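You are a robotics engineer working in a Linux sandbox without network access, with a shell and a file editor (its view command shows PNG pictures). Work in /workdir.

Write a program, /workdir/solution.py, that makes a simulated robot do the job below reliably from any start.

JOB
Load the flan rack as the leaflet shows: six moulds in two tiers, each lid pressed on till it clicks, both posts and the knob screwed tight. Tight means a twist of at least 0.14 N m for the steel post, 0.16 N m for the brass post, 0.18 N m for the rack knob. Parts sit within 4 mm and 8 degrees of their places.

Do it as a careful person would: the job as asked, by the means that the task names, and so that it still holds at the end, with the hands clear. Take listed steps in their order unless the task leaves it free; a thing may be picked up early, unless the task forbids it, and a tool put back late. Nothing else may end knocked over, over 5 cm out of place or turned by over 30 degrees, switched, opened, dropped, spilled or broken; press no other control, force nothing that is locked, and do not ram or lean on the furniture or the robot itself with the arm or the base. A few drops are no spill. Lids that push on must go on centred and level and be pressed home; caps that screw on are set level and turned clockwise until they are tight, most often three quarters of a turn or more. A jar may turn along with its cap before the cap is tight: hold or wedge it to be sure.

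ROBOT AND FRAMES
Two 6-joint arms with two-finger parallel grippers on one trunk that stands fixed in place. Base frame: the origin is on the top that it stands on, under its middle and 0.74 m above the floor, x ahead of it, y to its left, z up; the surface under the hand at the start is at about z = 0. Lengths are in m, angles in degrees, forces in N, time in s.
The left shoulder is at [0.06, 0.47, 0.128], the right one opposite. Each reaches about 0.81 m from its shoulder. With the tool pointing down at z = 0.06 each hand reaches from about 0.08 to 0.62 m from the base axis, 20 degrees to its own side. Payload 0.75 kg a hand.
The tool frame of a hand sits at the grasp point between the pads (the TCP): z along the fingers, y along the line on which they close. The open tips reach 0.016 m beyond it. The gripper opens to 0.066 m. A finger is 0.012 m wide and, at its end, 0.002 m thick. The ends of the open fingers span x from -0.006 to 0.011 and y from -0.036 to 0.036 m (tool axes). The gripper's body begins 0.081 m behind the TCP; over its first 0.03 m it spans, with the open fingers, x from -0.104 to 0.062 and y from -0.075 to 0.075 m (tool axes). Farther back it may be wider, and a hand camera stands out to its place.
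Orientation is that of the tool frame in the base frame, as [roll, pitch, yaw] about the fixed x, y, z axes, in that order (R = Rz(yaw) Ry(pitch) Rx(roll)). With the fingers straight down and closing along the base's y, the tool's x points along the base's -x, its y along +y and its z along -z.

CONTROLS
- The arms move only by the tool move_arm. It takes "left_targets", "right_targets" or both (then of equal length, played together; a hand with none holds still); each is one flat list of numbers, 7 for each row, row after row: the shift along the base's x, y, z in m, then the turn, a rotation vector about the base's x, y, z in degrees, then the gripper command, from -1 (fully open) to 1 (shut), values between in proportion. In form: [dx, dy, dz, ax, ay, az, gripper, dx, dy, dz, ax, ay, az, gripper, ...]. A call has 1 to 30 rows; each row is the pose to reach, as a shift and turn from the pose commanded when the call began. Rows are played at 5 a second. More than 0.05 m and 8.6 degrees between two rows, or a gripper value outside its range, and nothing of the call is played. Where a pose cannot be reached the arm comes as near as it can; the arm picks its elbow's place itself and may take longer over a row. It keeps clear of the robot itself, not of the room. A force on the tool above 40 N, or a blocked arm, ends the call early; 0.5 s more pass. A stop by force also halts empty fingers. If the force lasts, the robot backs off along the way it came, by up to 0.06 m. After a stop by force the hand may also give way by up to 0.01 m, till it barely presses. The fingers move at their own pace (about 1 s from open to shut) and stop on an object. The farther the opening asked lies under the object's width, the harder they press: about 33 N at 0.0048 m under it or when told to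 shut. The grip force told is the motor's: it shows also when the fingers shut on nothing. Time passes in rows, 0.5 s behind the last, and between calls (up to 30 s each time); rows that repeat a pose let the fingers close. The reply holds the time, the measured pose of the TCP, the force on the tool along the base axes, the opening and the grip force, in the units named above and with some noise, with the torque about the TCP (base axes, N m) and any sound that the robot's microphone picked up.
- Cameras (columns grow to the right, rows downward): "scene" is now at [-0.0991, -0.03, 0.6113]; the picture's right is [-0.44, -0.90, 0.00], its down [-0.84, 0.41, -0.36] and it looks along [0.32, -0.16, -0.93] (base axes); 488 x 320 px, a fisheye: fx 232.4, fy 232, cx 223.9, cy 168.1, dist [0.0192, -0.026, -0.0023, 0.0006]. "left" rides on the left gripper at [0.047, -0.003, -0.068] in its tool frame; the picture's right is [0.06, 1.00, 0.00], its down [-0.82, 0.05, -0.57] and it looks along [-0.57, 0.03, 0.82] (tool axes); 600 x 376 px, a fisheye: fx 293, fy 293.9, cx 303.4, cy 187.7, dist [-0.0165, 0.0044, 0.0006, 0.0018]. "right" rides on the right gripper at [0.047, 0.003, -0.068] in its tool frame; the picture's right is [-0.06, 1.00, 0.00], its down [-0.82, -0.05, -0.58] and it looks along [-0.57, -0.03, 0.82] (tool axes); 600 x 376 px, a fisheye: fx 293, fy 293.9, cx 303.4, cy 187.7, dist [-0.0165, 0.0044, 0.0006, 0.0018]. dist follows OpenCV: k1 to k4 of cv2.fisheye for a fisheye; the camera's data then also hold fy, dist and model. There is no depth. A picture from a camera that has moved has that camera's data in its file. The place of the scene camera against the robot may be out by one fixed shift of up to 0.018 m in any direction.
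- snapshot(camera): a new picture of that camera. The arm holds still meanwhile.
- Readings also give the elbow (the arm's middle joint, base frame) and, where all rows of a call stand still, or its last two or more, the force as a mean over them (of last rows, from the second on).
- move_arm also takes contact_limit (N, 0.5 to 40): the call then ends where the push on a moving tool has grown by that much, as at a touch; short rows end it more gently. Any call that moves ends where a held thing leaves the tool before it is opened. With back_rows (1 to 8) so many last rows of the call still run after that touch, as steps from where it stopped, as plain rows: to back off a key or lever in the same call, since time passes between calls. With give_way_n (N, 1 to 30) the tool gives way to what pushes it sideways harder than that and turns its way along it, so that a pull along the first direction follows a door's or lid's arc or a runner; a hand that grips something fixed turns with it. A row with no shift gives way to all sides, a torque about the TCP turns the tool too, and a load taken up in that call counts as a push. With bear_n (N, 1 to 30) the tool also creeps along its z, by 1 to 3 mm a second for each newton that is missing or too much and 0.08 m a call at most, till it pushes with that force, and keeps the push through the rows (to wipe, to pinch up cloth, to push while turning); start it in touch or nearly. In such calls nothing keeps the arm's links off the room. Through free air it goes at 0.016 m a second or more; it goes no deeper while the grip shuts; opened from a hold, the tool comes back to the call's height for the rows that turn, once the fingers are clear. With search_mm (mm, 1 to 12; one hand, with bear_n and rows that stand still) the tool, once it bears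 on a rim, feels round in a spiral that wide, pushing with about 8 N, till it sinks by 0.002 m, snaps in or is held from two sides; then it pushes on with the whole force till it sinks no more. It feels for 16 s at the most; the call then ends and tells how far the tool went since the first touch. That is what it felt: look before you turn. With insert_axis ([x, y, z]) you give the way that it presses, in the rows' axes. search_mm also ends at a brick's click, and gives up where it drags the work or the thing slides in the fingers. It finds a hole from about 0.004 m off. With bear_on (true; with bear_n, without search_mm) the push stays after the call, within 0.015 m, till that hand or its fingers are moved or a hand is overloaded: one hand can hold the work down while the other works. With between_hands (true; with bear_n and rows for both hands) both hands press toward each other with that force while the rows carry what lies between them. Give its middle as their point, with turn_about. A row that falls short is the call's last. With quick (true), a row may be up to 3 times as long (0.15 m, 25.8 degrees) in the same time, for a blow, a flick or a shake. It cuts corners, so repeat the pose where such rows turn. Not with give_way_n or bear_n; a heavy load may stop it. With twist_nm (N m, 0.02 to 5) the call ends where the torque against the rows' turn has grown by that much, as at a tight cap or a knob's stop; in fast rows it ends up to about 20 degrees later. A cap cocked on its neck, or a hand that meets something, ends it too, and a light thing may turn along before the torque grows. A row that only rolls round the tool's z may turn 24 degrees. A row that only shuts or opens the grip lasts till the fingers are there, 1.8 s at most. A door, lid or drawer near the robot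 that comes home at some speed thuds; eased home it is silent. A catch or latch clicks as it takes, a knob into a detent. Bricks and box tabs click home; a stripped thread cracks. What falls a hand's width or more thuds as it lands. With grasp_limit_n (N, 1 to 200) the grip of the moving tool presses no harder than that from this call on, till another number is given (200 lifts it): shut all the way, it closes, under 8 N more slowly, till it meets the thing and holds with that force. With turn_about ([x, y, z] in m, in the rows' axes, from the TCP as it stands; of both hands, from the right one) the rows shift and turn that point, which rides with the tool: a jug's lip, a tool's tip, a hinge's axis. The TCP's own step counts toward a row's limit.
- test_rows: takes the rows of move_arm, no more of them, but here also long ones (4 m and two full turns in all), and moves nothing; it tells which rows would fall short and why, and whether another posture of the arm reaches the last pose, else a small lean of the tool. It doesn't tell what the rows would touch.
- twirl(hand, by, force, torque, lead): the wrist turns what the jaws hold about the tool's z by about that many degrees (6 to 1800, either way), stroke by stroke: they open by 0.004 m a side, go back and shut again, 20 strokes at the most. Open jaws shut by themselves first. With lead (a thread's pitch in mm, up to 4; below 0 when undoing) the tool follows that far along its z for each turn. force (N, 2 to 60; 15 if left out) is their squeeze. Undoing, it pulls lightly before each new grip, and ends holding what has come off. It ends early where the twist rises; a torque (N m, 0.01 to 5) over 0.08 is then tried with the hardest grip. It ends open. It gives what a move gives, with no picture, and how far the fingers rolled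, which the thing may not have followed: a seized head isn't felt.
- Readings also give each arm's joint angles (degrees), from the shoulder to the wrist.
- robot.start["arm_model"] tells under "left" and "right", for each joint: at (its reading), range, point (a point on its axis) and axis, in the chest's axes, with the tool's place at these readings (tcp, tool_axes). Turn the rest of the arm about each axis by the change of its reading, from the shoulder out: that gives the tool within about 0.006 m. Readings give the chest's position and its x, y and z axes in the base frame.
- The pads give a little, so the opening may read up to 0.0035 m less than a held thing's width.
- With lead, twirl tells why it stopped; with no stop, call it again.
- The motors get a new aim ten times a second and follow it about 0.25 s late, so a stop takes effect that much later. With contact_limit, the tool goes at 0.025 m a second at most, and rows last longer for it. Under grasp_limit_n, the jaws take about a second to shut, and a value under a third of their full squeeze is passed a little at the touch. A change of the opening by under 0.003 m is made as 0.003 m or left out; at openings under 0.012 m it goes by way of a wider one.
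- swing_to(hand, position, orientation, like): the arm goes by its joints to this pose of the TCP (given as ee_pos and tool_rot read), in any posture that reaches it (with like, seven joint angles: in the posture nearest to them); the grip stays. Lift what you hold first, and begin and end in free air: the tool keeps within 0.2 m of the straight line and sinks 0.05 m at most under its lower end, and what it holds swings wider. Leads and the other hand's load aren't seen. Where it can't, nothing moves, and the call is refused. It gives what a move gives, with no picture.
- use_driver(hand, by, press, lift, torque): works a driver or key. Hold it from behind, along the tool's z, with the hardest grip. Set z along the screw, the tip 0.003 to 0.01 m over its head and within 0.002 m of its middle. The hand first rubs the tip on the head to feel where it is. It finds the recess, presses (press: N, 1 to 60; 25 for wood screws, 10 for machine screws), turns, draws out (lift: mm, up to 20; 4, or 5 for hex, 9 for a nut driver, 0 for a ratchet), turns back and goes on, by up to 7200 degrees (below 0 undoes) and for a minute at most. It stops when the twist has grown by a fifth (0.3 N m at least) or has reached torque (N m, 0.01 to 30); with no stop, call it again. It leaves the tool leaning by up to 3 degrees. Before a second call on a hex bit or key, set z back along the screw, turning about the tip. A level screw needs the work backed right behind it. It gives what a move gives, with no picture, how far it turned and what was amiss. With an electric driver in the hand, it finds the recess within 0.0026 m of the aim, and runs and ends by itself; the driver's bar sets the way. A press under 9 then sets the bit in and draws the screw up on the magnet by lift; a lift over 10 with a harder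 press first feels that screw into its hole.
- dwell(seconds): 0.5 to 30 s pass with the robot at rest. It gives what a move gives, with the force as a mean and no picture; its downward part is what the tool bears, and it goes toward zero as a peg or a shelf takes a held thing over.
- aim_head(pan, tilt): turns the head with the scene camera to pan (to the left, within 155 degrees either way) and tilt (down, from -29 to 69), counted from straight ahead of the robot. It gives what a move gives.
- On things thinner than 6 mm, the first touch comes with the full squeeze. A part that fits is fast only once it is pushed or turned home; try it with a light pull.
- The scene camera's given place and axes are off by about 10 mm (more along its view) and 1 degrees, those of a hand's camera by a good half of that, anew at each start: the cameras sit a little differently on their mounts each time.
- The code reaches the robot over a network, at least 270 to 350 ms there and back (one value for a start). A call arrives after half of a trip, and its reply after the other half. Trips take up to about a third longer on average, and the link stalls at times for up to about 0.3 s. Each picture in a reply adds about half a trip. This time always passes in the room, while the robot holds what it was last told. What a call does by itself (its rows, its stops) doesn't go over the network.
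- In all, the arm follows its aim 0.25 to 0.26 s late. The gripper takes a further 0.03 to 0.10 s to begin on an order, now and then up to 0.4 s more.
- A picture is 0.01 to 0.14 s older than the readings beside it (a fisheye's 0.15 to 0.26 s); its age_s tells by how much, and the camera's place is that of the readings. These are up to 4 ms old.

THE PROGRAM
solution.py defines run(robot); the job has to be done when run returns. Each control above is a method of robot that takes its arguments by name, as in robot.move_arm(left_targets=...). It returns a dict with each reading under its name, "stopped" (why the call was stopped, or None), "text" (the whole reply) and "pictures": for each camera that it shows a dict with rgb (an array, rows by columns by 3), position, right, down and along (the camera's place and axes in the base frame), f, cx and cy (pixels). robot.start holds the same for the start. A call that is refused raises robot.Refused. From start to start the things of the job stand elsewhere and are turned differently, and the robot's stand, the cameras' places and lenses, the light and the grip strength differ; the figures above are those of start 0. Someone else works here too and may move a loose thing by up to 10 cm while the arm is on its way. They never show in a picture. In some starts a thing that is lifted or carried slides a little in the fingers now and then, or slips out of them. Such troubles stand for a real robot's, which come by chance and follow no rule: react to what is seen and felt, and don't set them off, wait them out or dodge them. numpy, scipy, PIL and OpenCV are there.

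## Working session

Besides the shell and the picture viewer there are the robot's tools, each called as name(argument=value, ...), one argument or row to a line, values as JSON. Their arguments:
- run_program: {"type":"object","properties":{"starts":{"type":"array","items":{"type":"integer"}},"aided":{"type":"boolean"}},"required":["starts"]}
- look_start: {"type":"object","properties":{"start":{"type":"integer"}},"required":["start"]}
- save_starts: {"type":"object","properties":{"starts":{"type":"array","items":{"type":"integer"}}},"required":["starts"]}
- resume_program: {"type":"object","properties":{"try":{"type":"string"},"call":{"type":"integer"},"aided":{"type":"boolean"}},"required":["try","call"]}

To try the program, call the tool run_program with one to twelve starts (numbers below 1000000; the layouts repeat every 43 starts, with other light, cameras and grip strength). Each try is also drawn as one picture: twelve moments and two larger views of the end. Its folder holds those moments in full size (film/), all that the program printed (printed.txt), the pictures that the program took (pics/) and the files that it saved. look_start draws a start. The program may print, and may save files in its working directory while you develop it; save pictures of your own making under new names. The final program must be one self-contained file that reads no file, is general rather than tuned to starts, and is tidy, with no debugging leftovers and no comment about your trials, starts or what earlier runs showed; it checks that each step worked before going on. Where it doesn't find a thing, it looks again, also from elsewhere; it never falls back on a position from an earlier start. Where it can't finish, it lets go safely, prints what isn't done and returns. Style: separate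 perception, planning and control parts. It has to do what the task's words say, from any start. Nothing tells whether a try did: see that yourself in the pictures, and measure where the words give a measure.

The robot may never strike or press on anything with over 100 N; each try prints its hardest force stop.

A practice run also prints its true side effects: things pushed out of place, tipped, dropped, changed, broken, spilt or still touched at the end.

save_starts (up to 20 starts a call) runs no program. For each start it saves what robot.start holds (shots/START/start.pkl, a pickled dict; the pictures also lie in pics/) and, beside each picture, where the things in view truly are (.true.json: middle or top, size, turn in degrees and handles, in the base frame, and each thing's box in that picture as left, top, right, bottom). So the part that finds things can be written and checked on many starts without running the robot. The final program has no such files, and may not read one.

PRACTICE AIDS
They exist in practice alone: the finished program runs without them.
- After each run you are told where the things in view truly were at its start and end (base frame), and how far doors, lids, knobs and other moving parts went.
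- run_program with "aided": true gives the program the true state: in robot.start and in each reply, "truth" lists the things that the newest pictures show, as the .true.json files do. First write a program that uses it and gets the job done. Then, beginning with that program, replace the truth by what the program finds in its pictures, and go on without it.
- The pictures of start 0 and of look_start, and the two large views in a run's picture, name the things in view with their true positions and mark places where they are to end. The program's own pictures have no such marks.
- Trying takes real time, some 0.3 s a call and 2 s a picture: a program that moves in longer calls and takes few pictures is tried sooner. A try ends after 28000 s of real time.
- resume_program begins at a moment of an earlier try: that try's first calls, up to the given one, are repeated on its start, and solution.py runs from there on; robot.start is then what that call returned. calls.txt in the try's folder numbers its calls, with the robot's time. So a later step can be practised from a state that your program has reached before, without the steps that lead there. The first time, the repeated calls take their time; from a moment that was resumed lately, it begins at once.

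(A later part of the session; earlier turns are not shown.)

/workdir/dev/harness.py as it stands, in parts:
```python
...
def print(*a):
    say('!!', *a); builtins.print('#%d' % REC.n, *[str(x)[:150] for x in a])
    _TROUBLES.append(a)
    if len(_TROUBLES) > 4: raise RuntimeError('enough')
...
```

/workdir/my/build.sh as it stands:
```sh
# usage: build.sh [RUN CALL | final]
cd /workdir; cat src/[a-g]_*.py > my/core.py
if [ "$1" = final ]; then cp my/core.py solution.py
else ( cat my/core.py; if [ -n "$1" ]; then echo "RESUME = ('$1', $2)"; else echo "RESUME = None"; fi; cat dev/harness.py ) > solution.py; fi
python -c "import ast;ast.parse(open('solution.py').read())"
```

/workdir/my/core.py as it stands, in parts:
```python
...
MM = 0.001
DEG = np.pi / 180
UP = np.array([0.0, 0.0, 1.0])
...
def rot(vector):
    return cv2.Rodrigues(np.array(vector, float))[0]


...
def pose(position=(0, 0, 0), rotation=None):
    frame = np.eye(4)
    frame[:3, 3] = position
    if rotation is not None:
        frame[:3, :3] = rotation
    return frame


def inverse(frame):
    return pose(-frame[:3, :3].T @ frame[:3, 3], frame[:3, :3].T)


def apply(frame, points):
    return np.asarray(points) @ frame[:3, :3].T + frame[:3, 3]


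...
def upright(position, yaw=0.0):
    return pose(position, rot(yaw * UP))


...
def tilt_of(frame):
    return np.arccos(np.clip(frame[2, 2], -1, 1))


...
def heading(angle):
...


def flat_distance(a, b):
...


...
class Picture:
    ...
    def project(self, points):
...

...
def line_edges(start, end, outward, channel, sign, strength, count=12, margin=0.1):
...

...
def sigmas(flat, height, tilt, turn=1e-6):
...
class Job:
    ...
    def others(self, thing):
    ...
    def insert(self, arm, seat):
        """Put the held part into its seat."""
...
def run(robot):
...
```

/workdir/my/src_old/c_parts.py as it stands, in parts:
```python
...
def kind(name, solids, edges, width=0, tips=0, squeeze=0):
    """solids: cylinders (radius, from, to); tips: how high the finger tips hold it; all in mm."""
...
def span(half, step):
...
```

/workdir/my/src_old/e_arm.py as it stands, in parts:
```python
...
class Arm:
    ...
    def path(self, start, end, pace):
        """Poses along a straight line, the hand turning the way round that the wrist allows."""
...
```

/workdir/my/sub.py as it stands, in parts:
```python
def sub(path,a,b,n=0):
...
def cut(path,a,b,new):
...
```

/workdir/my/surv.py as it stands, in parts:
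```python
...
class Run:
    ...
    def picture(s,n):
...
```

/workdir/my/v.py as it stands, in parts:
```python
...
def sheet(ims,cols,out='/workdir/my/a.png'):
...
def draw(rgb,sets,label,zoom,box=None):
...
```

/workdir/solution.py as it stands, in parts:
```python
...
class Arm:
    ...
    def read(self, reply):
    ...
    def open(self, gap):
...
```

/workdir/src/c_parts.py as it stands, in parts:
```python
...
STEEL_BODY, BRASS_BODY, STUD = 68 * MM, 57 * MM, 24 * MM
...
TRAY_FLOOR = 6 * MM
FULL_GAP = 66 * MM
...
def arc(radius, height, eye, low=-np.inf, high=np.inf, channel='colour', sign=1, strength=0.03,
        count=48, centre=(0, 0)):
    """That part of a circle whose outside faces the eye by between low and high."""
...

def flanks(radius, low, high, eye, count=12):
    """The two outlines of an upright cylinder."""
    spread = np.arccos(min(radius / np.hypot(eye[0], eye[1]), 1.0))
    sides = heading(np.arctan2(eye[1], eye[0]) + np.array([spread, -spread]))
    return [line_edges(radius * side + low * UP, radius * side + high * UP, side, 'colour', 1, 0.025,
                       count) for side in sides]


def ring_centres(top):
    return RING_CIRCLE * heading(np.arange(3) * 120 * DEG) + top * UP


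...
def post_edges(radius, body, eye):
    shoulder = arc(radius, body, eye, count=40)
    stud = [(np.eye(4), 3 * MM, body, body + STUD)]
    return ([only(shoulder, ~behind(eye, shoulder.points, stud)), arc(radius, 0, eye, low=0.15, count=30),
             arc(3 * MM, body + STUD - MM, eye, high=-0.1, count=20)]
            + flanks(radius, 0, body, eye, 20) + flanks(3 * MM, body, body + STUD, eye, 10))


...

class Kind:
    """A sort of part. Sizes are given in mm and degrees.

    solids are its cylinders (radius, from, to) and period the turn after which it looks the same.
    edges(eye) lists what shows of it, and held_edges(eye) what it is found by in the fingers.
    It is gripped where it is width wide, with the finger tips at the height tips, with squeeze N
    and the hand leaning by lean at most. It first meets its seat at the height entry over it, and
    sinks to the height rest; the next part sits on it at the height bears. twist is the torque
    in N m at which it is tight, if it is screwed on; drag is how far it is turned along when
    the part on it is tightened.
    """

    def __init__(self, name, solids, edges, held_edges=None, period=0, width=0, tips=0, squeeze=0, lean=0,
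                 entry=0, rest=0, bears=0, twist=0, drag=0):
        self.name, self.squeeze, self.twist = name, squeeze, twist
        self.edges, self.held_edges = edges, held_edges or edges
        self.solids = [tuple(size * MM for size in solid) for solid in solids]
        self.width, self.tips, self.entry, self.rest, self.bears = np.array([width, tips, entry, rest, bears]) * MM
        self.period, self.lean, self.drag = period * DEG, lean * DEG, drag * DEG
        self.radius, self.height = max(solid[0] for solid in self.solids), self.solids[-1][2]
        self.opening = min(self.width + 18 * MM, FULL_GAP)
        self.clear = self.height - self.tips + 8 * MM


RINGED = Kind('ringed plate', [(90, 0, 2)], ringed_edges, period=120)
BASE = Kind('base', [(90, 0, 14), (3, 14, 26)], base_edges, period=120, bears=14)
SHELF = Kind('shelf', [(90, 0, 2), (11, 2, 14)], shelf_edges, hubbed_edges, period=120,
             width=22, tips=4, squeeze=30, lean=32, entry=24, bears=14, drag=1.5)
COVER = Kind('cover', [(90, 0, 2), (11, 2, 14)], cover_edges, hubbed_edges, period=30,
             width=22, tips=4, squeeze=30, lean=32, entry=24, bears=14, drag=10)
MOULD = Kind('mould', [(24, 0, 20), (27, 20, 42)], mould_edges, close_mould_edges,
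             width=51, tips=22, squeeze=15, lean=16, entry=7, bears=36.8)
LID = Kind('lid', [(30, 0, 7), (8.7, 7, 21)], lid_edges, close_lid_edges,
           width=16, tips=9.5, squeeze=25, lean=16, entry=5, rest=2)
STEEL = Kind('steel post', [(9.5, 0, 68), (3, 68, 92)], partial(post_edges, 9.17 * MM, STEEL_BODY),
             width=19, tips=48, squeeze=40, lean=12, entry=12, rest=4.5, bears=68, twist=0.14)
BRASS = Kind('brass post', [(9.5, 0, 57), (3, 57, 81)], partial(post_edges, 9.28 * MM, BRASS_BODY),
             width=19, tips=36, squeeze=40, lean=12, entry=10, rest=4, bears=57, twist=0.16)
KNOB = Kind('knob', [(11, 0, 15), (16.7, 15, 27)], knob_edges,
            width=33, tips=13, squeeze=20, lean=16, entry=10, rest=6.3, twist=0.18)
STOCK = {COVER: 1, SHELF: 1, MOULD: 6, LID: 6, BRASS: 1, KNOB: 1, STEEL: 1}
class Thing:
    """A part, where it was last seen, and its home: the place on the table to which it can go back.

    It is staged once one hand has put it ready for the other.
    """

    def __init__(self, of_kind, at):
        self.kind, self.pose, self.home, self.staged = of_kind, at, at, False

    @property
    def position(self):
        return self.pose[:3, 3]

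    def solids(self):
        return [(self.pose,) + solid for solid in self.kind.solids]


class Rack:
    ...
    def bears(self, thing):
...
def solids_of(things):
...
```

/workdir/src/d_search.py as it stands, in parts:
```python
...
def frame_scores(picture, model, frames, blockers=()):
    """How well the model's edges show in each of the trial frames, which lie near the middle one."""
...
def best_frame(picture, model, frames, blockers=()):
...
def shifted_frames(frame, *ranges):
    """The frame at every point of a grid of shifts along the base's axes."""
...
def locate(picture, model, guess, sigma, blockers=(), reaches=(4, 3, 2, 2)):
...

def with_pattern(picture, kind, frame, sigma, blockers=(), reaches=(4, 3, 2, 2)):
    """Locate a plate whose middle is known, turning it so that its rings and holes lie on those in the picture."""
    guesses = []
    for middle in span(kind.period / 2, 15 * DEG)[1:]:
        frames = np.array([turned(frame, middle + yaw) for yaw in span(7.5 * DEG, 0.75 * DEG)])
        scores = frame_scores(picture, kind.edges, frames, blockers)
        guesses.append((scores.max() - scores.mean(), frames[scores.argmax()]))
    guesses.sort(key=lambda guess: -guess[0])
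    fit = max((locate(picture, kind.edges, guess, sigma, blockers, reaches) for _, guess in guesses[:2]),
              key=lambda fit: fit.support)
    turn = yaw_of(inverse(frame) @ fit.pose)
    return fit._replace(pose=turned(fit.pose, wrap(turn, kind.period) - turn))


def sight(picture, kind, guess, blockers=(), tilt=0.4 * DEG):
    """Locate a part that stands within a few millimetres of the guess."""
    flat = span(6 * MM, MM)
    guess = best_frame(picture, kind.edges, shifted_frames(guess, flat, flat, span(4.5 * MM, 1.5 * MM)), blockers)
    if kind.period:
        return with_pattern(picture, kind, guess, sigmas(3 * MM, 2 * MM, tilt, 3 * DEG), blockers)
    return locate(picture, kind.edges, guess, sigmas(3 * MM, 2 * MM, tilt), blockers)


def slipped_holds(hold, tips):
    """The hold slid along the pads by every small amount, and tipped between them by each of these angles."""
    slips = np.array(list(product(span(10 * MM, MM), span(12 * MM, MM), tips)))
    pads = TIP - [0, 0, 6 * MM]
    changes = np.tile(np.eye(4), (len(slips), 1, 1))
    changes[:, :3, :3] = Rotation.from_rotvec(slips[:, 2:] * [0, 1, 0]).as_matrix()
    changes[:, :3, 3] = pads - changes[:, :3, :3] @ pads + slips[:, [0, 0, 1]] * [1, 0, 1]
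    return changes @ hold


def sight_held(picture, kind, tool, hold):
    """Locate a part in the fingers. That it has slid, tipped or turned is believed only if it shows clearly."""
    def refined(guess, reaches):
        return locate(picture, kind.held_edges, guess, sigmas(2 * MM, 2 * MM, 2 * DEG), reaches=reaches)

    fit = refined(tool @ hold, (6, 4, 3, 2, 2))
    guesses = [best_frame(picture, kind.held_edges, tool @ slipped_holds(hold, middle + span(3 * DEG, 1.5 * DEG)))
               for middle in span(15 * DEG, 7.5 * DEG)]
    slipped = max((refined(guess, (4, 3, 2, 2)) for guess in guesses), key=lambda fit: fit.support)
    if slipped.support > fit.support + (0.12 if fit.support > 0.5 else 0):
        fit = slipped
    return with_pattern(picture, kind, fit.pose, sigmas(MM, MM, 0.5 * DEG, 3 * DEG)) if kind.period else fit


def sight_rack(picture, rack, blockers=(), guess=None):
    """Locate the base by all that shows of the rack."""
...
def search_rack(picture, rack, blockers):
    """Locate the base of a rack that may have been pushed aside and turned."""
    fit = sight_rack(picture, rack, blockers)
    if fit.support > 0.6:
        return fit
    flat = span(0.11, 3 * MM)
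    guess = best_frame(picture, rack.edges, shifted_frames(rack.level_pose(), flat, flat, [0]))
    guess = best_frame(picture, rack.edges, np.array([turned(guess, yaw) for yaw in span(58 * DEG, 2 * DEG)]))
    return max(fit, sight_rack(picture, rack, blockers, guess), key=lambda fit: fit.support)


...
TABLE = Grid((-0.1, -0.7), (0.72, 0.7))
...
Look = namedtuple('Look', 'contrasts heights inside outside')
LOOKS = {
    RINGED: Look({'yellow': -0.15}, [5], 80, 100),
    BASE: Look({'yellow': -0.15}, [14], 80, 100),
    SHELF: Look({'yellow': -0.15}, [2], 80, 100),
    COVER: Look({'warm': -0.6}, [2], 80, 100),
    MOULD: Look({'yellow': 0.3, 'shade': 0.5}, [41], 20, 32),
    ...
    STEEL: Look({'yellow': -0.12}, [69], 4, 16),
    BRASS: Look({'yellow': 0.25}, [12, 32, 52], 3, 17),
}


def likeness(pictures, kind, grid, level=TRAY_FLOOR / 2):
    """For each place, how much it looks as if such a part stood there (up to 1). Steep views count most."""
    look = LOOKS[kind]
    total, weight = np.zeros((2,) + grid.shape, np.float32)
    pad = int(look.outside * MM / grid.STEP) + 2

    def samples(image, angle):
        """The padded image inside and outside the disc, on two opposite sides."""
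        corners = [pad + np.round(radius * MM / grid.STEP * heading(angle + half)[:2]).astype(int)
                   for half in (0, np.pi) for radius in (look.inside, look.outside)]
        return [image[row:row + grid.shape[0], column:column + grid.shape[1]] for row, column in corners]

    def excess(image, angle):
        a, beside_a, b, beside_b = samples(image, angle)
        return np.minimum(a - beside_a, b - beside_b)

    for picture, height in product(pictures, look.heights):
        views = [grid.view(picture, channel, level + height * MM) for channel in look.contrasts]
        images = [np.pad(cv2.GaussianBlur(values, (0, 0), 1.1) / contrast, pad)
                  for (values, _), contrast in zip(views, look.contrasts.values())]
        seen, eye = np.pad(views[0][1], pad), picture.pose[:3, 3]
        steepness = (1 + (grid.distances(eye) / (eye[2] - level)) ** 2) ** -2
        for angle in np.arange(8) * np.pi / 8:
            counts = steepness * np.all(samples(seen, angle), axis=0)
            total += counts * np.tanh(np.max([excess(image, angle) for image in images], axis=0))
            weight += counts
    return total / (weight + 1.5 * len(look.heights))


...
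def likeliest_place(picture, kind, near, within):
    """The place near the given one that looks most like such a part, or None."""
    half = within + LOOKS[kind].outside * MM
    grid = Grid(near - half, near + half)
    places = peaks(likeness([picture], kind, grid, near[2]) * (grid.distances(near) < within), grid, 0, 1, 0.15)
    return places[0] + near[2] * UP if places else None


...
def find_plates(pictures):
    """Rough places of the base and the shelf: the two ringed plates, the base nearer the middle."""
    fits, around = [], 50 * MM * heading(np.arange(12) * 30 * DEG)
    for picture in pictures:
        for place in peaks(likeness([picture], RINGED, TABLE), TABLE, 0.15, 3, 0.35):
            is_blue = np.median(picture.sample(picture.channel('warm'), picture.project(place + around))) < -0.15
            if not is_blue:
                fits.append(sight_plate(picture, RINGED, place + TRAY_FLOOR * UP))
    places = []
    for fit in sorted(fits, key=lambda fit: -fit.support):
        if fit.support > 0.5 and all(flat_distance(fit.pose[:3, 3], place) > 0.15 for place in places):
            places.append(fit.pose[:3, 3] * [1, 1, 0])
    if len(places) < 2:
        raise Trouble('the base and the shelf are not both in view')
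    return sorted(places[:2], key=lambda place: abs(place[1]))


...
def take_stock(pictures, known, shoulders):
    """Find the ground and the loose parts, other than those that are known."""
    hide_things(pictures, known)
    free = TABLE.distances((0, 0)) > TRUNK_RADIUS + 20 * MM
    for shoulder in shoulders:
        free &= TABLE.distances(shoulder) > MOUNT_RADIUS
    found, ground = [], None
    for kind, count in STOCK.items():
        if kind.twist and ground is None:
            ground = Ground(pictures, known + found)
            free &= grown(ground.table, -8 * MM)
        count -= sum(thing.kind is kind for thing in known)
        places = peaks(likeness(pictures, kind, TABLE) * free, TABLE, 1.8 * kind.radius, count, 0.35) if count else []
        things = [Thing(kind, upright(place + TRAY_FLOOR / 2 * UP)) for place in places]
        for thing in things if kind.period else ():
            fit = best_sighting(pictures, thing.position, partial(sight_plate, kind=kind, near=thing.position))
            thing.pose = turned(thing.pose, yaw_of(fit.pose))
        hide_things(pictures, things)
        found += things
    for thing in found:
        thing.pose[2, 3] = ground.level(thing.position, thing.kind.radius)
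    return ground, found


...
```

```bash
cd /workdir && sed -i 's/^Arm.wind=lambda s,\*a: 1/Arm.wind=lambda s,*a: [1,1,1]/' my/dry.py && sh my/build.sh && cat dev/drop_test.py >> solution.py && python -c "import ast;ast.parse(open('/workdir/solution.py').read())" && python my/dry.py 3 16 | tail -3; tail -5 solution.py
```

```text
3 cpu 15 t 900 moR16/48 moL*0/0 moR0/0 moL4/12 liR4/88 liR0/76 liR0/76 stL*0/0 stR0/39 shL*0/0 shR0/6 brR0/1 moL*0/0 moR8/47 moL*0/0 moR0/0 moL8/32 liR8/111 liR0/79 liR8/102 coR0/8 knR0/12
16 cpu 11 t 803 moR12/37 moL0/2 moL4/12 liR0/76 liR0/76 liR0/76 stL*0/0 stR0/41 shL12/47 brR0/0 moL*0/0 moR0/2 moL8/24 moL12/37 liR0/77 liR0/78 liR4/93 coR0/5 knR0/0
                job.overview(); say('overview done')
        except Trouble as t:
            say('!!', t); job.clear_hands()
    _step(job)
Job.work = _work
```

run_program(
  starts=[8,7,9],
  aided=true,
)

```text
start 8: the program ran to its end; ended at 587 s after 274 calls; force stops 0; side effects: none; picture: runs/018_start8/film.png
truly, at the start (base frame, m): flan rack base middle [0.287, -0.082, 0.013], turned -180.0 degrees; flan mould middle [0.072, 0.225, 0.021], turned 112.0 degrees; flan mould middle [0.251, 0.268, 0.027], turned 53.0 degrees; flan mould middle [0.163, 0.169, 0.021], turned -25.0 degrees; flan mould middle [0.292, 0.084, 0.027], turned -64.0 degrees; flan mould middle [0.384, 0.1, 0.027], turned -90.0 degrees; flan mould middle [0.468, 0.1, 0.027], turned -90.0 degrees; rack shelf middle [0.406, 0.282, 0.013], turned -90.0 degrees; rack cover middle [0.406, -0.422, 0.013], turned -90.0 degrees; mould lid middle [0.233, -0.48, 0.017], turned -90.0 degrees; mould lid middle [0.233, -0.39, 0.017], turned -90.0 degrees; mould lid middle [0.126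, -0.273, 0.011], turned -5.0 degrees; mould lid middle [0.298, -0.24, 0.017], turned -90.0 degrees; mould lid middle [0.384, -0.24, 0.017], turned -90.0 degrees; mould lid middle [0.468, -0.24, 0.017], turned -90.0 degrees; steel post middle [0.312, 0.168, 0.052], turned -90.0 degrees
truly, at the end (base frame, m): flan rack base middle [0.287, -0.082, 0.013], turned -180.0 degrees; flan mould middle [0.072, 0.225, 0.021], turned 112.0 degrees; flan mould middle [0.251, 0.268, 0.027], turned 53.0 degrees; flan mould middle [0.152, 0.119, 0.024], turned -15.0 degrees; flan mould middle [0.292, 0.084, 0.027], turned -64.0 degrees; flan mould middle [0.384, 0.1, 0.027], turned -90.0 degrees; flan mould middle [0.468, 0.1, 0.027], turned -90.0 degrees; rack shelf middle [0.406, 0.282, 0.013], turned -92.0 degrees; rack cover middle [0.406, -0.422, 0.013], turned -90.0 degrees; mould lid middle [0.233, -0.48, 0.017], turned -90.0 degrees; mould lid middle [0.233, -0.39, 0.017], turned -90.0 degrees; mould lid middle [0.122, -0.268, 0.011], turned -5.0 degrees; mould lid middle [0.298, -0.24, 0.017], turned -90.0 degrees; mould lid middle [0.384, -0.24, 0.017], turned -90.0 degrees; mould lid middle [0.468, -0.24, 0.017], turned -90.0 degrees; steel post middle [0.332, 0.143, 0.016], turned -141.0 degrees
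#274 Not done: put on a mould, put on a mould, put on a mould, put on a lid, put on a lid, put on a lid, put on a steel post, put on a shelf, put on a bras

start 7: the program ran to its end; ended at 575 s after 279 calls; force stops 0; side effects: none; picture: runs/018_start7/film.png
truly, at the start (base frame, m): flan rack base middle [0.248, -0.065, 0.013], turned -178.0 degrees; flan mould middle [0.235, 0.357, 0.027], turned -7.0 degrees; flan mould middle [0.233, 0.25, 0.027], turned -90.0 degrees; flan mould middle [0.159, 0.136, 0.021], turned -107.0 degrees; flan mould middle [0.298, 0.1, 0.027], turned -90.0 degrees; flan mould middle [0.384, 0.1, 0.027], turned -90.0 degrees; flan mould middle [0.468, 0.1, 0.027], turned -90.0 degrees; rack shelf middle [0.406, 0.282, 0.013], turned -90.0 degrees; rack cover middle [0.406, -0.422, 0.013], turned -90.0 degrees; mould lid middle [0.233, -0.48, 0.017], turned -90.0 degrees; mould lid middle [0.233, -0.39, 0.017], turned -90.0 degrees; mould lid middle [0.233, -0.3, 0.017], turned -90.0 degrees; mould lid middle [0.298, -0.24, 0.017], turned -90.0 degrees; mould lid middle [0.384, -0.24, 0.017], turned -90.0 degrees; mould lid middle [0.468, -0.24, 0.017], turned -90.0 degrees; steel post middle [0.312, 0.168, 0.052], turned -90.0 degrees
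truly, at the end (base frame, m): flan rack base middle [0.248, -0.065, 0.013], turned -178.0 degrees; flan mould middle [0.235, 0.357, 0.027], turned -7.0 degrees; flan mould middle [0.235, 0.246, 0.027], turned -88.0 degrees; flan mould middle [0.159, 0.136, 0.021], turned -107.0 degrees; flan mould middle [0.298, 0.1, 0.027], turned -90.0 degrees; flan mould middle [0.384, 0.1, 0.027], turned -90.0 degrees; flan mould middle [0.468, 0.1, 0.027], turned -90.0 degrees; rack shelf middle [0.406, 0.282, 0.013], turned -90.0 degrees; rack cover middle [0.409, -0.363, 0.013], turned -89.0 degrees; mould lid middle [0.233, -0.48, 0.017], turned -90.0 degrees; mould lid middle [0.236, -0.387, 0.017], turned -91.0 degrees; mould lid middle [0.233, -0.3, 0.017], turned -90.0 degrees; mould lid middle [0.298, -0.24, 0.017], turned -90.0 degrees; mould lid middle [0.405, -0.23, 0.017], turned -87.0 degrees; mould lid middle [0.468, -0.24, 0.017], turned -90.0 degrees; steel post middle [0.329, 0.142, 0.016], turned -142.0 degrees
#279 Not done: put on a mould, put on a mould, put on a mould, put on a lid, put on a lid, put on a lid, put on a steel post, put on a shelf, put on a bras

start 9: the program ran to its end; ended at 456 s after 219 calls; force stops 0; side effects: none; picture: runs/018_start9/film.png
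truly, at the start (base frame, m): flan rack base middle [0.227, -0.129, 0.013], turned -97.0 degrees; flan mould middle [0.234, 0.195, 0.027], turned -178.0 degrees; flan mould middle [0.14, 0.2, 0.021], turned 123.0 degrees; flan mould middle [0.233, 0.11, 0.027], turned -90.0 degrees; flan mould middle [0.298, 0.05, 0.027], turned -90.0 degrees; flan mould middle [0.384, 0.05, 0.027], turned -90.0 degrees; flan mould middle [0.46, 0.085, 0.027], turned 1.0 degrees; rack shelf middle [0.406, 0.232, 0.013], turned -90.0 degrees; rack cover middle [0.406, -0.472, 0.013], turned -90.0 degrees; mould lid middle [0.233, -0.53, 0.017], turned -90.0 degrees; mould lid middle [0.233, -0.44, 0.017], turned -90.0 degrees; mould lid middle [0.054, -0.31, 0.011], turned -65.0 degrees; mould lid middle [0.298, -0.29, 0.017], turned -90.0 degrees; mould lid middle [0.384, -0.29, 0.017], turned -90.0 degrees; mould lid middle [0.468, -0.29, 0.017], turned -90.0 degrees; steel post middle [0.312, 0.118, 0.052], turned -90.0 degrees
truly, at the end (base frame, m): flan rack base middle [0.227, -0.129, 0.013], turned -97.0 degrees; flan mould middle [0.237, 0.193, 0.027], turned 180.0 degrees; flan mould middle [0.14, 0.2, 0.021], turned 123.0 degrees; flan mould middle [0.233, 0.11, 0.027], turned -90.0 degrees; flan mould middle [0.298, 0.05, 0.027], turned -90.0 degrees; flan mould middle [0.384, 0.05, 0.027], turned -90.0 degrees; flan mould middle [0.46, 0.085, 0.027], turned 1.0 degrees; rack shelf middle [0.406, 0.232, 0.013], turned -90.0 degrees; rack cover middle [0.407, -0.472, 0.013], turned -90.0 degrees; mould lid middle [0.235, -0.53, 0.017], turned -90.0 degrees; mould lid middle [0.234, -0.439, 0.017], turned -90.0 degrees; mould lid middle [0.054, -0.31, 0.011], turned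 -65.0 degrees; mould lid middle [0.3, -0.29, 0.017], turned -90.0 degrees; mould lid middle [0.386, -0.29, 0.017], turned -90.0 degrees; mould lid middle [0.47, -0.29, 0.017], turned -90.0 degrees; steel post middle [0.325, 0.087, 0.016], turned -145.0 degrees
#219 Not done: put on a mould, put on a mould, put on a mould, put on a lid, put on a lid, put on a lid, put on a steel post, put on a shelf, put on a bras
```

```bash
cd /workdir && for s in 8 7 9; do echo == $s; grep -h "dropped\|closeup\|overview\|!!\|stock\|Error" runs/018_start$s/trace.txt | cut -c1-260 | awk '/closeup/{printf "%s ",$1; next} {print}'; done; python my/scores.py 018_start8:61 018_start7:61 018_start9:61 2>&1 | tail -3; ls runs/018_*/state*
```

```text
== 8
#65   stock cover [ 402. -426.    6.]; shelf [ 418.  278.    6.]; mould [ 386.   96.    6.]; mould [ 258.  266.    6.]; mould [ 294.   82.    6.]; mould [ 472.   94.    6.]; mould [ 166.  170.    0.]; mould [  78.  230.    0.]; lid [ 382. -244.    6.]; lid [ 2
#83 dropped steel post [] true [ 332.  143.] z 2.0 tilt 90 yaw -141.0
#85 #87 #102 dropped brass post [] 
#104 #106 #149 overview done
#163 dropped knob [] 
#165 #167 #186 dropped mould [] true [ 152.  119.] z -10.0 tilt 83 yaw -15.0
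#188 #190 #207 dropped lid [] true [ 122. -268.] z 0.0 tilt 0 yaw -5.0
#209 #211 #228 dropped shelf [] true [ 406.  282.] z 6.0 tilt 0 yaw -92.0
#230 #232 #274 overview done
#274 !! Not done: put on a mould, put on a mould, put on a mould, put on a lid, put on a lid, put on a lid, put on a steel post, put on a shelf, put on a brass post, put on a mould, put on a mould, put on a mould, put on a lid, put on a lid, put on a lid, put 
== 7
#65   stock cover [ 400. -428.    6.]; shelf [ 414.  276.    6.]; mould [ 234.  244.    6.]; mould [ 384.   94.    6.]; mould [ 238.  352.    6.]; mould [ 468.   90.    6.]; mould [ 298.   94.    6.]; mould [ 160.  136.    0.]; lid [ 380. -246.    6.]; lid [ 4
#82 dropped steel post [] true [ 329.  142.] z 3.0 tilt 90 yaw -142.0
#84 #86 #103 dropped brass post [] 
#105 #107 #150 overview done
#170 dropped knob [] 
#172 #174 #192 dropped mould [] true [ 235.  246.] z 6.0 tilt 0 yaw -88.0
#194 #196 #212 dropped lid [] true [ 236. -387.] z 6.0 tilt 0 yaw -91.0
#214 #216 #233 dropped shelf [] true [ 406.  282.] z 6.0 tilt 0 yaw -90.0
#235 #237 #279 overview done
#279 !! Not done: put on a mould, put on a mould, put on a mould, put on a lid, put on a lid, put on a lid, put on a steel post, put on a shelf, put on a brass post, put on a mould, put on a mould, put on a mould, put on a lid, put on a lid, put on a lid, put 
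== 9
#65   stock cover [ 404. -476.    6.]; shelf [ 408.  230.    6.]; mould [ 384.   48.    6.]; mould [ 458.   84.    6.]; mould [ 298.   50.    6.]; mould [ 232.  110.    6.]; mould [ 232.  196.    6.]; mould [ 140.  198.    0.]; lid [ 470. -294.    6.]; lid [ 3
#81 dropped steel post [] true [ 325.   87.] z 4.0 tilt 90 yaw -145.0
#83 #85 #100 dropped brass post [] 
#102 #104 #147 overview done
#167 dropped knob [] 
#169 #171 #191 dropped mould [] true [ 237.  193.] z 6.0 tilt 0 yaw 180.0
#193 #195 #211 dropped lid [] true [ 235. -530.] z 6.0 tilt 0 yaw -90.0
#213 #215 #219 !! the shelf is not where it was seen
#219 !! Not done: put on a mould, put on a mould, put on a mould, put on a lid, put on a lid, put on a lid, put on a steel post, put on a shelf, put on a brass post, put on a mould, put on a mould, put on a mould, put on a lid, put on a lid, put on a lid, put 
    fileobj = self.myfileobj = builtins.open(filename, mode or 'rb')
                               ~~~~~~~~~~~~~^^^^^^^^^^^^^^^^^^^^^^^^
FileNotFoundError: [Errno 2] No such file or directory: '/workdir/runs/018_start8/state_61.pkl'
runs/018_start7/state_279.pkl
runs/018_start7/state_65.pkl
runs/018_start8/state_274.pkl
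runs/018_start8/state_65.pkl
runs/018_start9/state_219.pkl
runs/018_start9/state_65.pkl
```

```bash
cd /workdir && python my/scores.py 018_start8:65 018_start7:65 018_start9:65; python my/v.py 018_start 8:85b,8:104b,8:165b,8:188b,7:86b,7:105b,7:172b,9:85b,9:102b,9:169b,9:213b,9:219b 4 0.72
```

```text
018_start8:65 17 cov 0.75/0.33 she 0.67/0.30 mou 0.56/0.34 lid 0.69/0.09 bra 0.72/0.31 kno 0.65/0.30 ste 0.69/0.24
018_start7:65 17 cov 0.75/0.20 she 0.69/0.34 mou 0.52/0.31 lid 0.80/0.10 bra 0.70/0.27 kno 0.54/0.22 ste 0.76/0.32
018_start9:65 17 cov 0.71/0.24 she 0.68/0.27 mou 0.65/0.28 lid 0.71/0.08 bra 0.74/0.26 kno 0.47/0.25 ste 0.72/0.50
```

View /workdir/my/a.png

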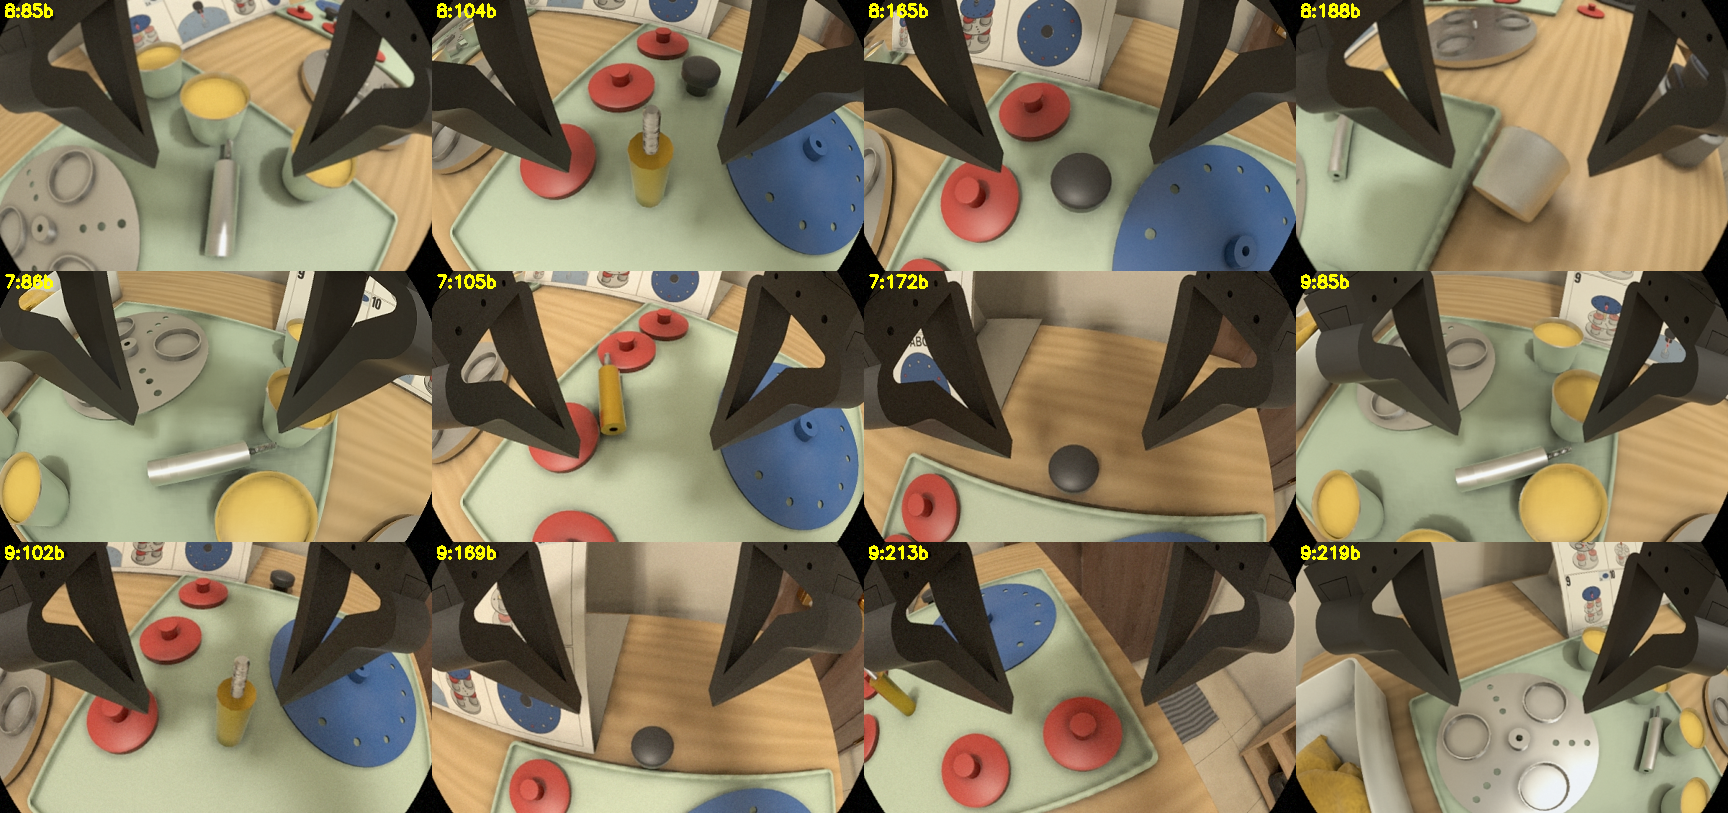

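```bash
cd /workdir && grep -n "#219\|#65 " runs/018_start9/trace.txt | cut -c1-700 | head -5; python my/v.py 018_start 9:219 1 1.6
```

```text
2:#65   stock cover [ 404. -476.    6.]; shelf [ 408.  230.    6.]; mould [ 384.   48.    6.]; mould [ 458.   84.    6.]; mould [ 298.   50.    6.]; mould [ 232.  110.    6.]; mould [ 232.  196.    6.]; mould [ 140.  198.    0.]; lid [ 470. -294.    6.]; lid [ 386. -292.    6.]; lid [ 298. -292.    6.]; lid [ 232. -442.    6.]; lid [ 232. -534.    6.]; lid [  54. -308.    0.]; brass post [ 310. -360.    6.]; knob [ 520. -382.    0.]; steel post [ 312.  116.    6.] base [ 227.6 -128.4    0.7] 52.96 offsets [-1.  -0.2  0.2  2.   0.7  2.5] [-0.4  0.5 -0.2 -0.2  1.  -6. ]
3:#65 === t 146 cpu 24 put on a mould 17
50:#219      sight shelf shot 219 sup 0.18 66 d [ 8.7 -4.1  2. ] [-0.1 -0.2 -7.4]
51:#219 !! the shelf is not where it was seen
52:#219 === t 456 cpu 29 put on a mould 17
```

View /workdir/my/a.png

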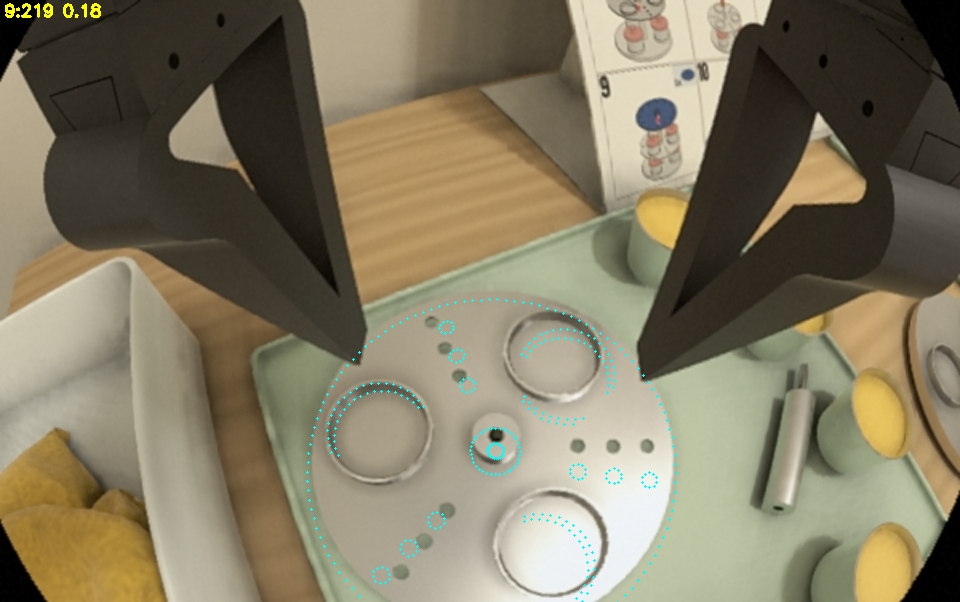

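```bash
cd /workdir && cp -r src my/src_018 && python - <<'E'
import sys; sys.path.insert(0,'/workdir/my')
from sub import *
c='src/c_parts.py'
cut(c,'def flanks(','def ring_centres(','''def flanks(bottom, top, eye, count=12):
    """The two outlines of an upright cylinder or cone; its bottom and top are each a radius and a height."""
    spread = np.arccos(min(bottom[0] / np.hypot(eye[0], eye[1]), 1.0))
    sides = heading(np.arctan2(eye[1], eye[0]) + np.array([spread, -spread]))
    return [line_edges(bottom[0] * side + bottom[1] * UP, top[0] * side + top[1] * UP, side, 'colour', 1, 0.025,
                       count) for side in sides]


''')
sub(c,'''            + flanks(radius, 0, body, eye, 20) + flanks(3 * MM, body, body + STUD, eye, 10))''',
'''            + flanks((radius, 0), (radius, body), eye, 20) + flanks((3 * MM, body), (3 * MM, body + STUD), eye, 10))''')
cut(c,'class Kind:','RINGED = Kind','''def side_edges(sections, eye):
    """The outline of a part that lies on its side; each of its sections is a cylinder or a cone."""
    edges = []
    for bottom, top in sections:
        edges += flanks(bottom, top, eye, int((top[1] - bottom[1]) / (2.5 * MM)))
        for (radius, height), outward in ((bottom, -1), (top, 1)):
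            in_view = (eye[2] - height) * outward > 0
            edges.append(arc(radius, height, eye, low=-np.inf if in_view else 0, count=int(3 * radius / MM)))
    return edges


def lies(frame):
    return tilt_of(frame) > 45 * DEG


class Kind:
    """A sort of part. Sizes are given in mm and degrees.

    solids are its cylinders (radius, from, to) and period the turn after which it looks the same.
    edges(eye) lists what shows of it, and held_edges(eye) what it is found by in the fingers.
    It is gripped where it is width wide, with the finger tips at the height tips, with squeeze N
    and the hand leaning by lean at most. It first meets its seat at the height entry over it, and
    sinks to the height rest; the next part sits on it at the height bears. twist is the torque
    in N m at which it is tight, if it is screwed on; drag is how far it is turned along when
    the part on it is tightened. If it can fall over, it then lies tilted by prone and shows its
    sections (radius and height at the bottom, and at the top).
    """

    def __init__(self, name, solids, edges, held_edges=None, period=0, width=0, tips=0, squeeze=0, lean=0,
                 entry=0, rest=0, bears=0, twist=0, drag=0, prone=0, sections=()):
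        self.name, self.squeeze, self.twist = name, squeeze, twist
        self.edges, self.held_edges = edges, held_edges or edges
        self.side_edges = partial(side_edges, np.reshape(sections, (-1, 2, 2)) * MM)
        self.solids = [tuple(size * MM for size in solid) for solid in solids]
        self.width, self.tips, self.entry, self.rest, self.bears = np.array([width, tips, entry, rest, bears]) * MM
        self.period, self.lean, self.drag, self.prone = np.array([period, lean, drag, prone]) * DEG
        self.radius, self.height = max(solid[0] for solid in self.solids), self.solids[-1][2]
        self.opening = min(self.width + 18 * MM, FULL_GAP)
        self.clear = self.height - self.tips + 8 * MM

    def outline(self, frame):
        """The edges that show of it in this pose, however it is turned about its own axis."""
        return self.side_edges if lies(frame) else self.held_edges if self.period else self.edges


''')
sub(c,"width=51, tips=22, squeeze=15, lean=16, entry=7, bears=36.8)","width=51, tips=22, squeeze=15, lean=16, entry=7, bears=36.8,\n             prone=84, sections=[(22, 0, 26.6, 42)])")
sub(c,"bears=68, twist=0.14)","bears=68, twist=0.14,\n             prone=90, sections=[(9.3, 0, 9.3, 68), (3, 68, 3, 92)])")
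sub(c,"bears=57, twist=0.16)","bears=57, twist=0.16,\n             prone=90, sections=[(9.3, 0, 9.3, 57), (3, 57, 3, 81)])")
sub(c,"rest=6.3, twist=0.18)","rest=6.3, twist=0.18,\n            prone=70, sections=[(11, 0, 11, 13), (16.6, 15, 16.4, 25)])")
sub(c,'''    def solids(self):
        return [(self.pose,)''','''    @property
    def middle(self):
        return apply(self.pose, self.kind.height / 2 * UP)

    def solids(self):
        return [(self.pose,)''')

d='src/d_search.py'
cut(d,'def sight(picture','def slipped_holds(','''def best_fit(fits):
    return max(fits, key=lambda fit: fit.support)


def sight(picture, kind, guess, blockers=(), tilt=0.4 * DEG):
    """Locate a part that stands or lies within a few millimetres of the guess."""
    flat, model = span(6 * MM, MM), kind.outline(guess)
    guess = best_frame(picture, model, shifted_frames(guess, flat, flat, span(4.5 * MM, 1.5 * MM)), blockers)
    sigma = sigmas(3 * MM, 2 * MM, tilt, 3 * DEG if kind.period or lies(guess) else 1e-6)
    if kind.period:
        return with_pattern(picture, kind, guess, sigma, blockers)
    return locate(picture, model, guess, sigma, blockers)


def fallen_poses(kind, place):
    """The ways in which a dropped part comes to rest on this place: on its side, propped up, or on top of others."""
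    def resting(tilt, way):
        turn, foot = rot(tilt * heading(way + np.pi / 2)), kind.solids[0][0] * np.sin(tilt)
        return pose(place + foot * UP - turn[:, 2] * [1, 1, 0] * kind.height / 2, turn)

    if kind.prone:
        return [resting(kind.prone, way) for way in np.arange(0, 360, 4) * DEG]
    return ([resting(tilt * DEG, way) for tilt in range(4, 29, 4) for way in np.arange(0, 2 * np.pi, 4.5 / tilt)]
            + [upright(place + height * UP) for height in np.arange(0, 50, 4) * MM])


def search_fallen(picture, kind, place, blockers=()):
    """Locate a part that has fallen near this place on the ground."""
    flat, guesses = span(30 * MM, 2 * MM), []
    for frame in fallen_poses(kind, place):
        frames = shifted_frames(frame, flat, flat, [0])
        scores = frame_scores(picture, kind.outline(frame), frames, blockers)
        guesses.append((scores.max(), frames[scores.argmax()]))
    guesses.sort(key=lambda guess: -guess[0])
    sigma = sigmas(3 * MM, (3 if kind.prone else 10) * MM, 4 * DEG, 3 * DEG)
    fit = best_fit(locate(picture, kind.outline(guess), guess, sigma, blockers, (6, 4, 3, 2, 2))
                   for _, guess in guesses[:8])
    return with_pattern(picture, kind, fit.pose, sigmas(MM, MM, DEG, 3 * DEG), blockers) if kind.period else fit


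''')
sub(d,'''    fit = max((locate(picture, kind.edges, guess, sigma, blockers, reaches) for _, guess in guesses[:2]),
              key=lambda fit: fit.support)''','''    fit = best_fit(locate(picture, kind.edges, guess, sigma, blockers, reaches) for _, guess in guesses[:2])''')
sub(d,'''max((refined(guess, (4, 3, 2, 2)) for guess in guesses), key=lambda fit: fit.support)''','''best_fit(refined(guess, (4, 3, 2, 2)) for guess in guesses)''')
sub(d,'''max(fit, sight_rack(picture, rack, blockers, guess), key=lambda fit: fit.support)''','''best_fit([fit, sight_rack(picture, rack, blockers, guess)])''')
# best_fit has to come before its first use for the reader
s=open('/workdir/'+d).read(); blk='''def best_fit(fits):
    return max(fits, key=lambda fit: fit.support)


'''
s=s.replace(blk,'').replace('def with_pattern(',blk+'def with_pattern('); open('/workdir/'+d,'w').write(s)
sub(d,'''    BRASS: Look({'yellow': 0.25}, [12, 32, 52], 3, 17),
}
''','''    BRASS: Look({'yellow': 0.25}, [12, 32, 52], 3, 17),
}
FALLEN_LOOKS = {
    MOULD: Look({'yellow': -0.12}, [35], 11, 38),
    STEEL: Look({'yellow': -0.12}, [12], 3, 42),
    BRASS: Look({'yellow': 0.25}, [10], 3, 38),
}
''')
sub(d,'''def likeness(pictures, kind, grid, level=TRAY_FLOOR / 2):
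    """For each place, how much it looks as if such a part stood there (up to 1). Steep views count most."""
    look = LOOKS[kind]
''','''def likeness(pictures, look, grid, level=TRAY_FLOOR / 2):
    """For each place, how much of this look it has (up to 1). Steep views count most."""
''')
sub(d,'likeness([picture], kind, grid, near[2])','likeness([picture], LOOKS[kind], grid, near[2])')
sub(d,'likeness([picture], RINGED, TABLE)','likeness([picture], LOOKS[RINGED], TABLE)')
sub(d,'likeness(pictures, kind, TABLE)','likeness(pictures, LOOKS[kind], TABLE)')
E
sh my/build.sh; cat > my/fallen.py <<'E'
import sys,time; sys.path.insert(0,'/workdir/my')
from surv import *
from v import draw
ims=[]
def go(run,sn,n,kind,place,blk=True):
    R=Run(run,sn); p=R.picture(n); place=np.array(place)*MM
    B=solids_of(t for t in R.loose+R.parts if t.kind is not kind and t.kind not in(STEEL,BRASS) or (t.kind is MOULD and flat_distance(t.position,place)>.07))
    t0=time.time(); f=search_fallen(p,kind,place,B); t=Thing(kind,f.pose); a=f.pose[:3,2]
    print(run,n,kind.name,'%.1fs sup %.2f %d'%(time.time()-t0,f.support,f.matches),t.middle/MM,'tilt %.0f az %.0f'%(tilt_of(f.pose)/DEG,np.arctan2(a[1],a[0])/DEG),'upright %.2f'%sight(p,kind,upright(place),B).support)
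    P=np.vstack([apply(f.pose,e.points) for e in kind.outline(f.pose)(apply(inverse(f.pose),p.pose[:3,3]))]); u=p.project(P); m=u.mean(0).astype(int); h=150 if kind.period else 75
    x0,y0=int(np.clip(m[0]-h,0,600-2*h)),int(np.clip(m[1]-h,0,376-2*h))
    ims.append(draw(p.rgb,[u],'%s:%d %.2f'%(run[-1],n,f.support),140/h,(x0,y0,x0+2*h,y0+2*h)))
if __name__=='__main__':
    go('018_start8',65,85,STEEL,(340,150,6)); go('018_start8',65,87,STEEL,(322,140,6)); go('018_start8',65,188,MOULD,(160,125,0)); go('018_start8',65,190,MOULD,(150,110,0))
    go('018_start7',65,84,STEEL,(340,150,6)); go('018_start7',65,86,STEEL,(322,140,6)); go('018_start7',65,105,BRASS,(350,-265,6)); go('018_start7',65,107,BRASS,(350,-265,6))
    go('018_start9',65,83,STEEL,(335,87,6)); go('018_start9',65,85,STEEL,(315,87,6)); go('017_start4',864,868,COVER,(385,-420,6)); go('017_start4',898,902,COVER,(400,-400,6))
    go('018_start9',65,219,SHELF,(415,225,6))
    go('018_start9',65,213,STEEL,(330,-520,6)); go('018_start7',65,172,MOULD,(500,-330,0)); go('018_start7',65,105,STEEL,(300,-330,6));go('018_start8',65,188,KNOB,(140,170,0));go('018_start8',65,188,LID,(140,170,0))
    sheet(ims,6)
E
python my/fallen.py
```

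```text
018_start8 85 steel post 4.0s sup 0.59 72 [ 334.4  139.8   17.3] tilt 93 az -52 upright 0.20
018_start8 87 steel post 3.8s sup 0.50 53 [ 334.6  139.2   15.9] tilt 89 az -52 upright 0.15
018_start8 188 mould 3.2s sup 0.77 101 [ 155.6  119.2   24. ] tilt 83 az -104 upright 0.00
018_start8 190 mould 3.1s sup 0.47 62 [ 151.8  121.7   28.3] tilt 77 az -20 upright 0.00
018_start7 84 steel post 4.0s sup 0.69 86 [ 328.2  137.1   17.1] tilt 93 az -53 upright 0.15
018_start7 86 steel post 3.7s sup 0.69 77 [ 329.1  136.1   14.9] tilt 91 az -53 upright 0.00
018_start7 105 brass post 3.8s sup 0.69 77 [ 349.3 -253.5   16.6] tilt 89 az 38 upright 0.19
018_start7 107 brass post 3.7s sup 0.56 55 [ 330.2 -268.7   16. ] tilt 91 az -142 upright 0.19
018_start9 83 steel post 3.8s sup 0.82 103 [ 322.5   88.4   17.5] tilt 88 az -55 upright 0.14
018_start9 85 steel post 3.5s sup 0.24 24 [ 341.6   78.    13.2] tilt 92 az -11 upright 0.15
017_start4 868 cover 7.6s sup 0.67 127 [ 401.6 -409.3   29.6] tilt 11 az -121 upright 0.10
017_start4 902 cover 7.1s sup 0.71 137 [ 401.6 -409.2   29.4] tilt 11 az -122 upright 0.15
018_start9 219 shelf 7.9s sup 0.85 323 [ 403.9  231.9   12.8] tilt 0 az -173 upright 0.17
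018_start9 213 steel post 4.0s sup 0.38 47 [ 341.  -533.7   17.1] tilt 89 az 142 upright 0.25
018_start7 172 mould 3.0s sup 0.24 30 [ 517.9 -339.    26.8] tilt 86 az 179 upright 0.00
018_start7 105 steel post 4.1s sup 0.16 18 [ 318.8 -312.2   16.2] tilt 91 az 96 upright 0.00
018_start8 188 knob 3.1s sup 0.77 17 [ 161.7  150.1   15.1] tilt 70 az -103 upright 0.00
018_start8 188 lid 2.7s sup 0.14 10 [ 170.8  153.4   44.7] tilt 1 az 159 upright 0.00
```

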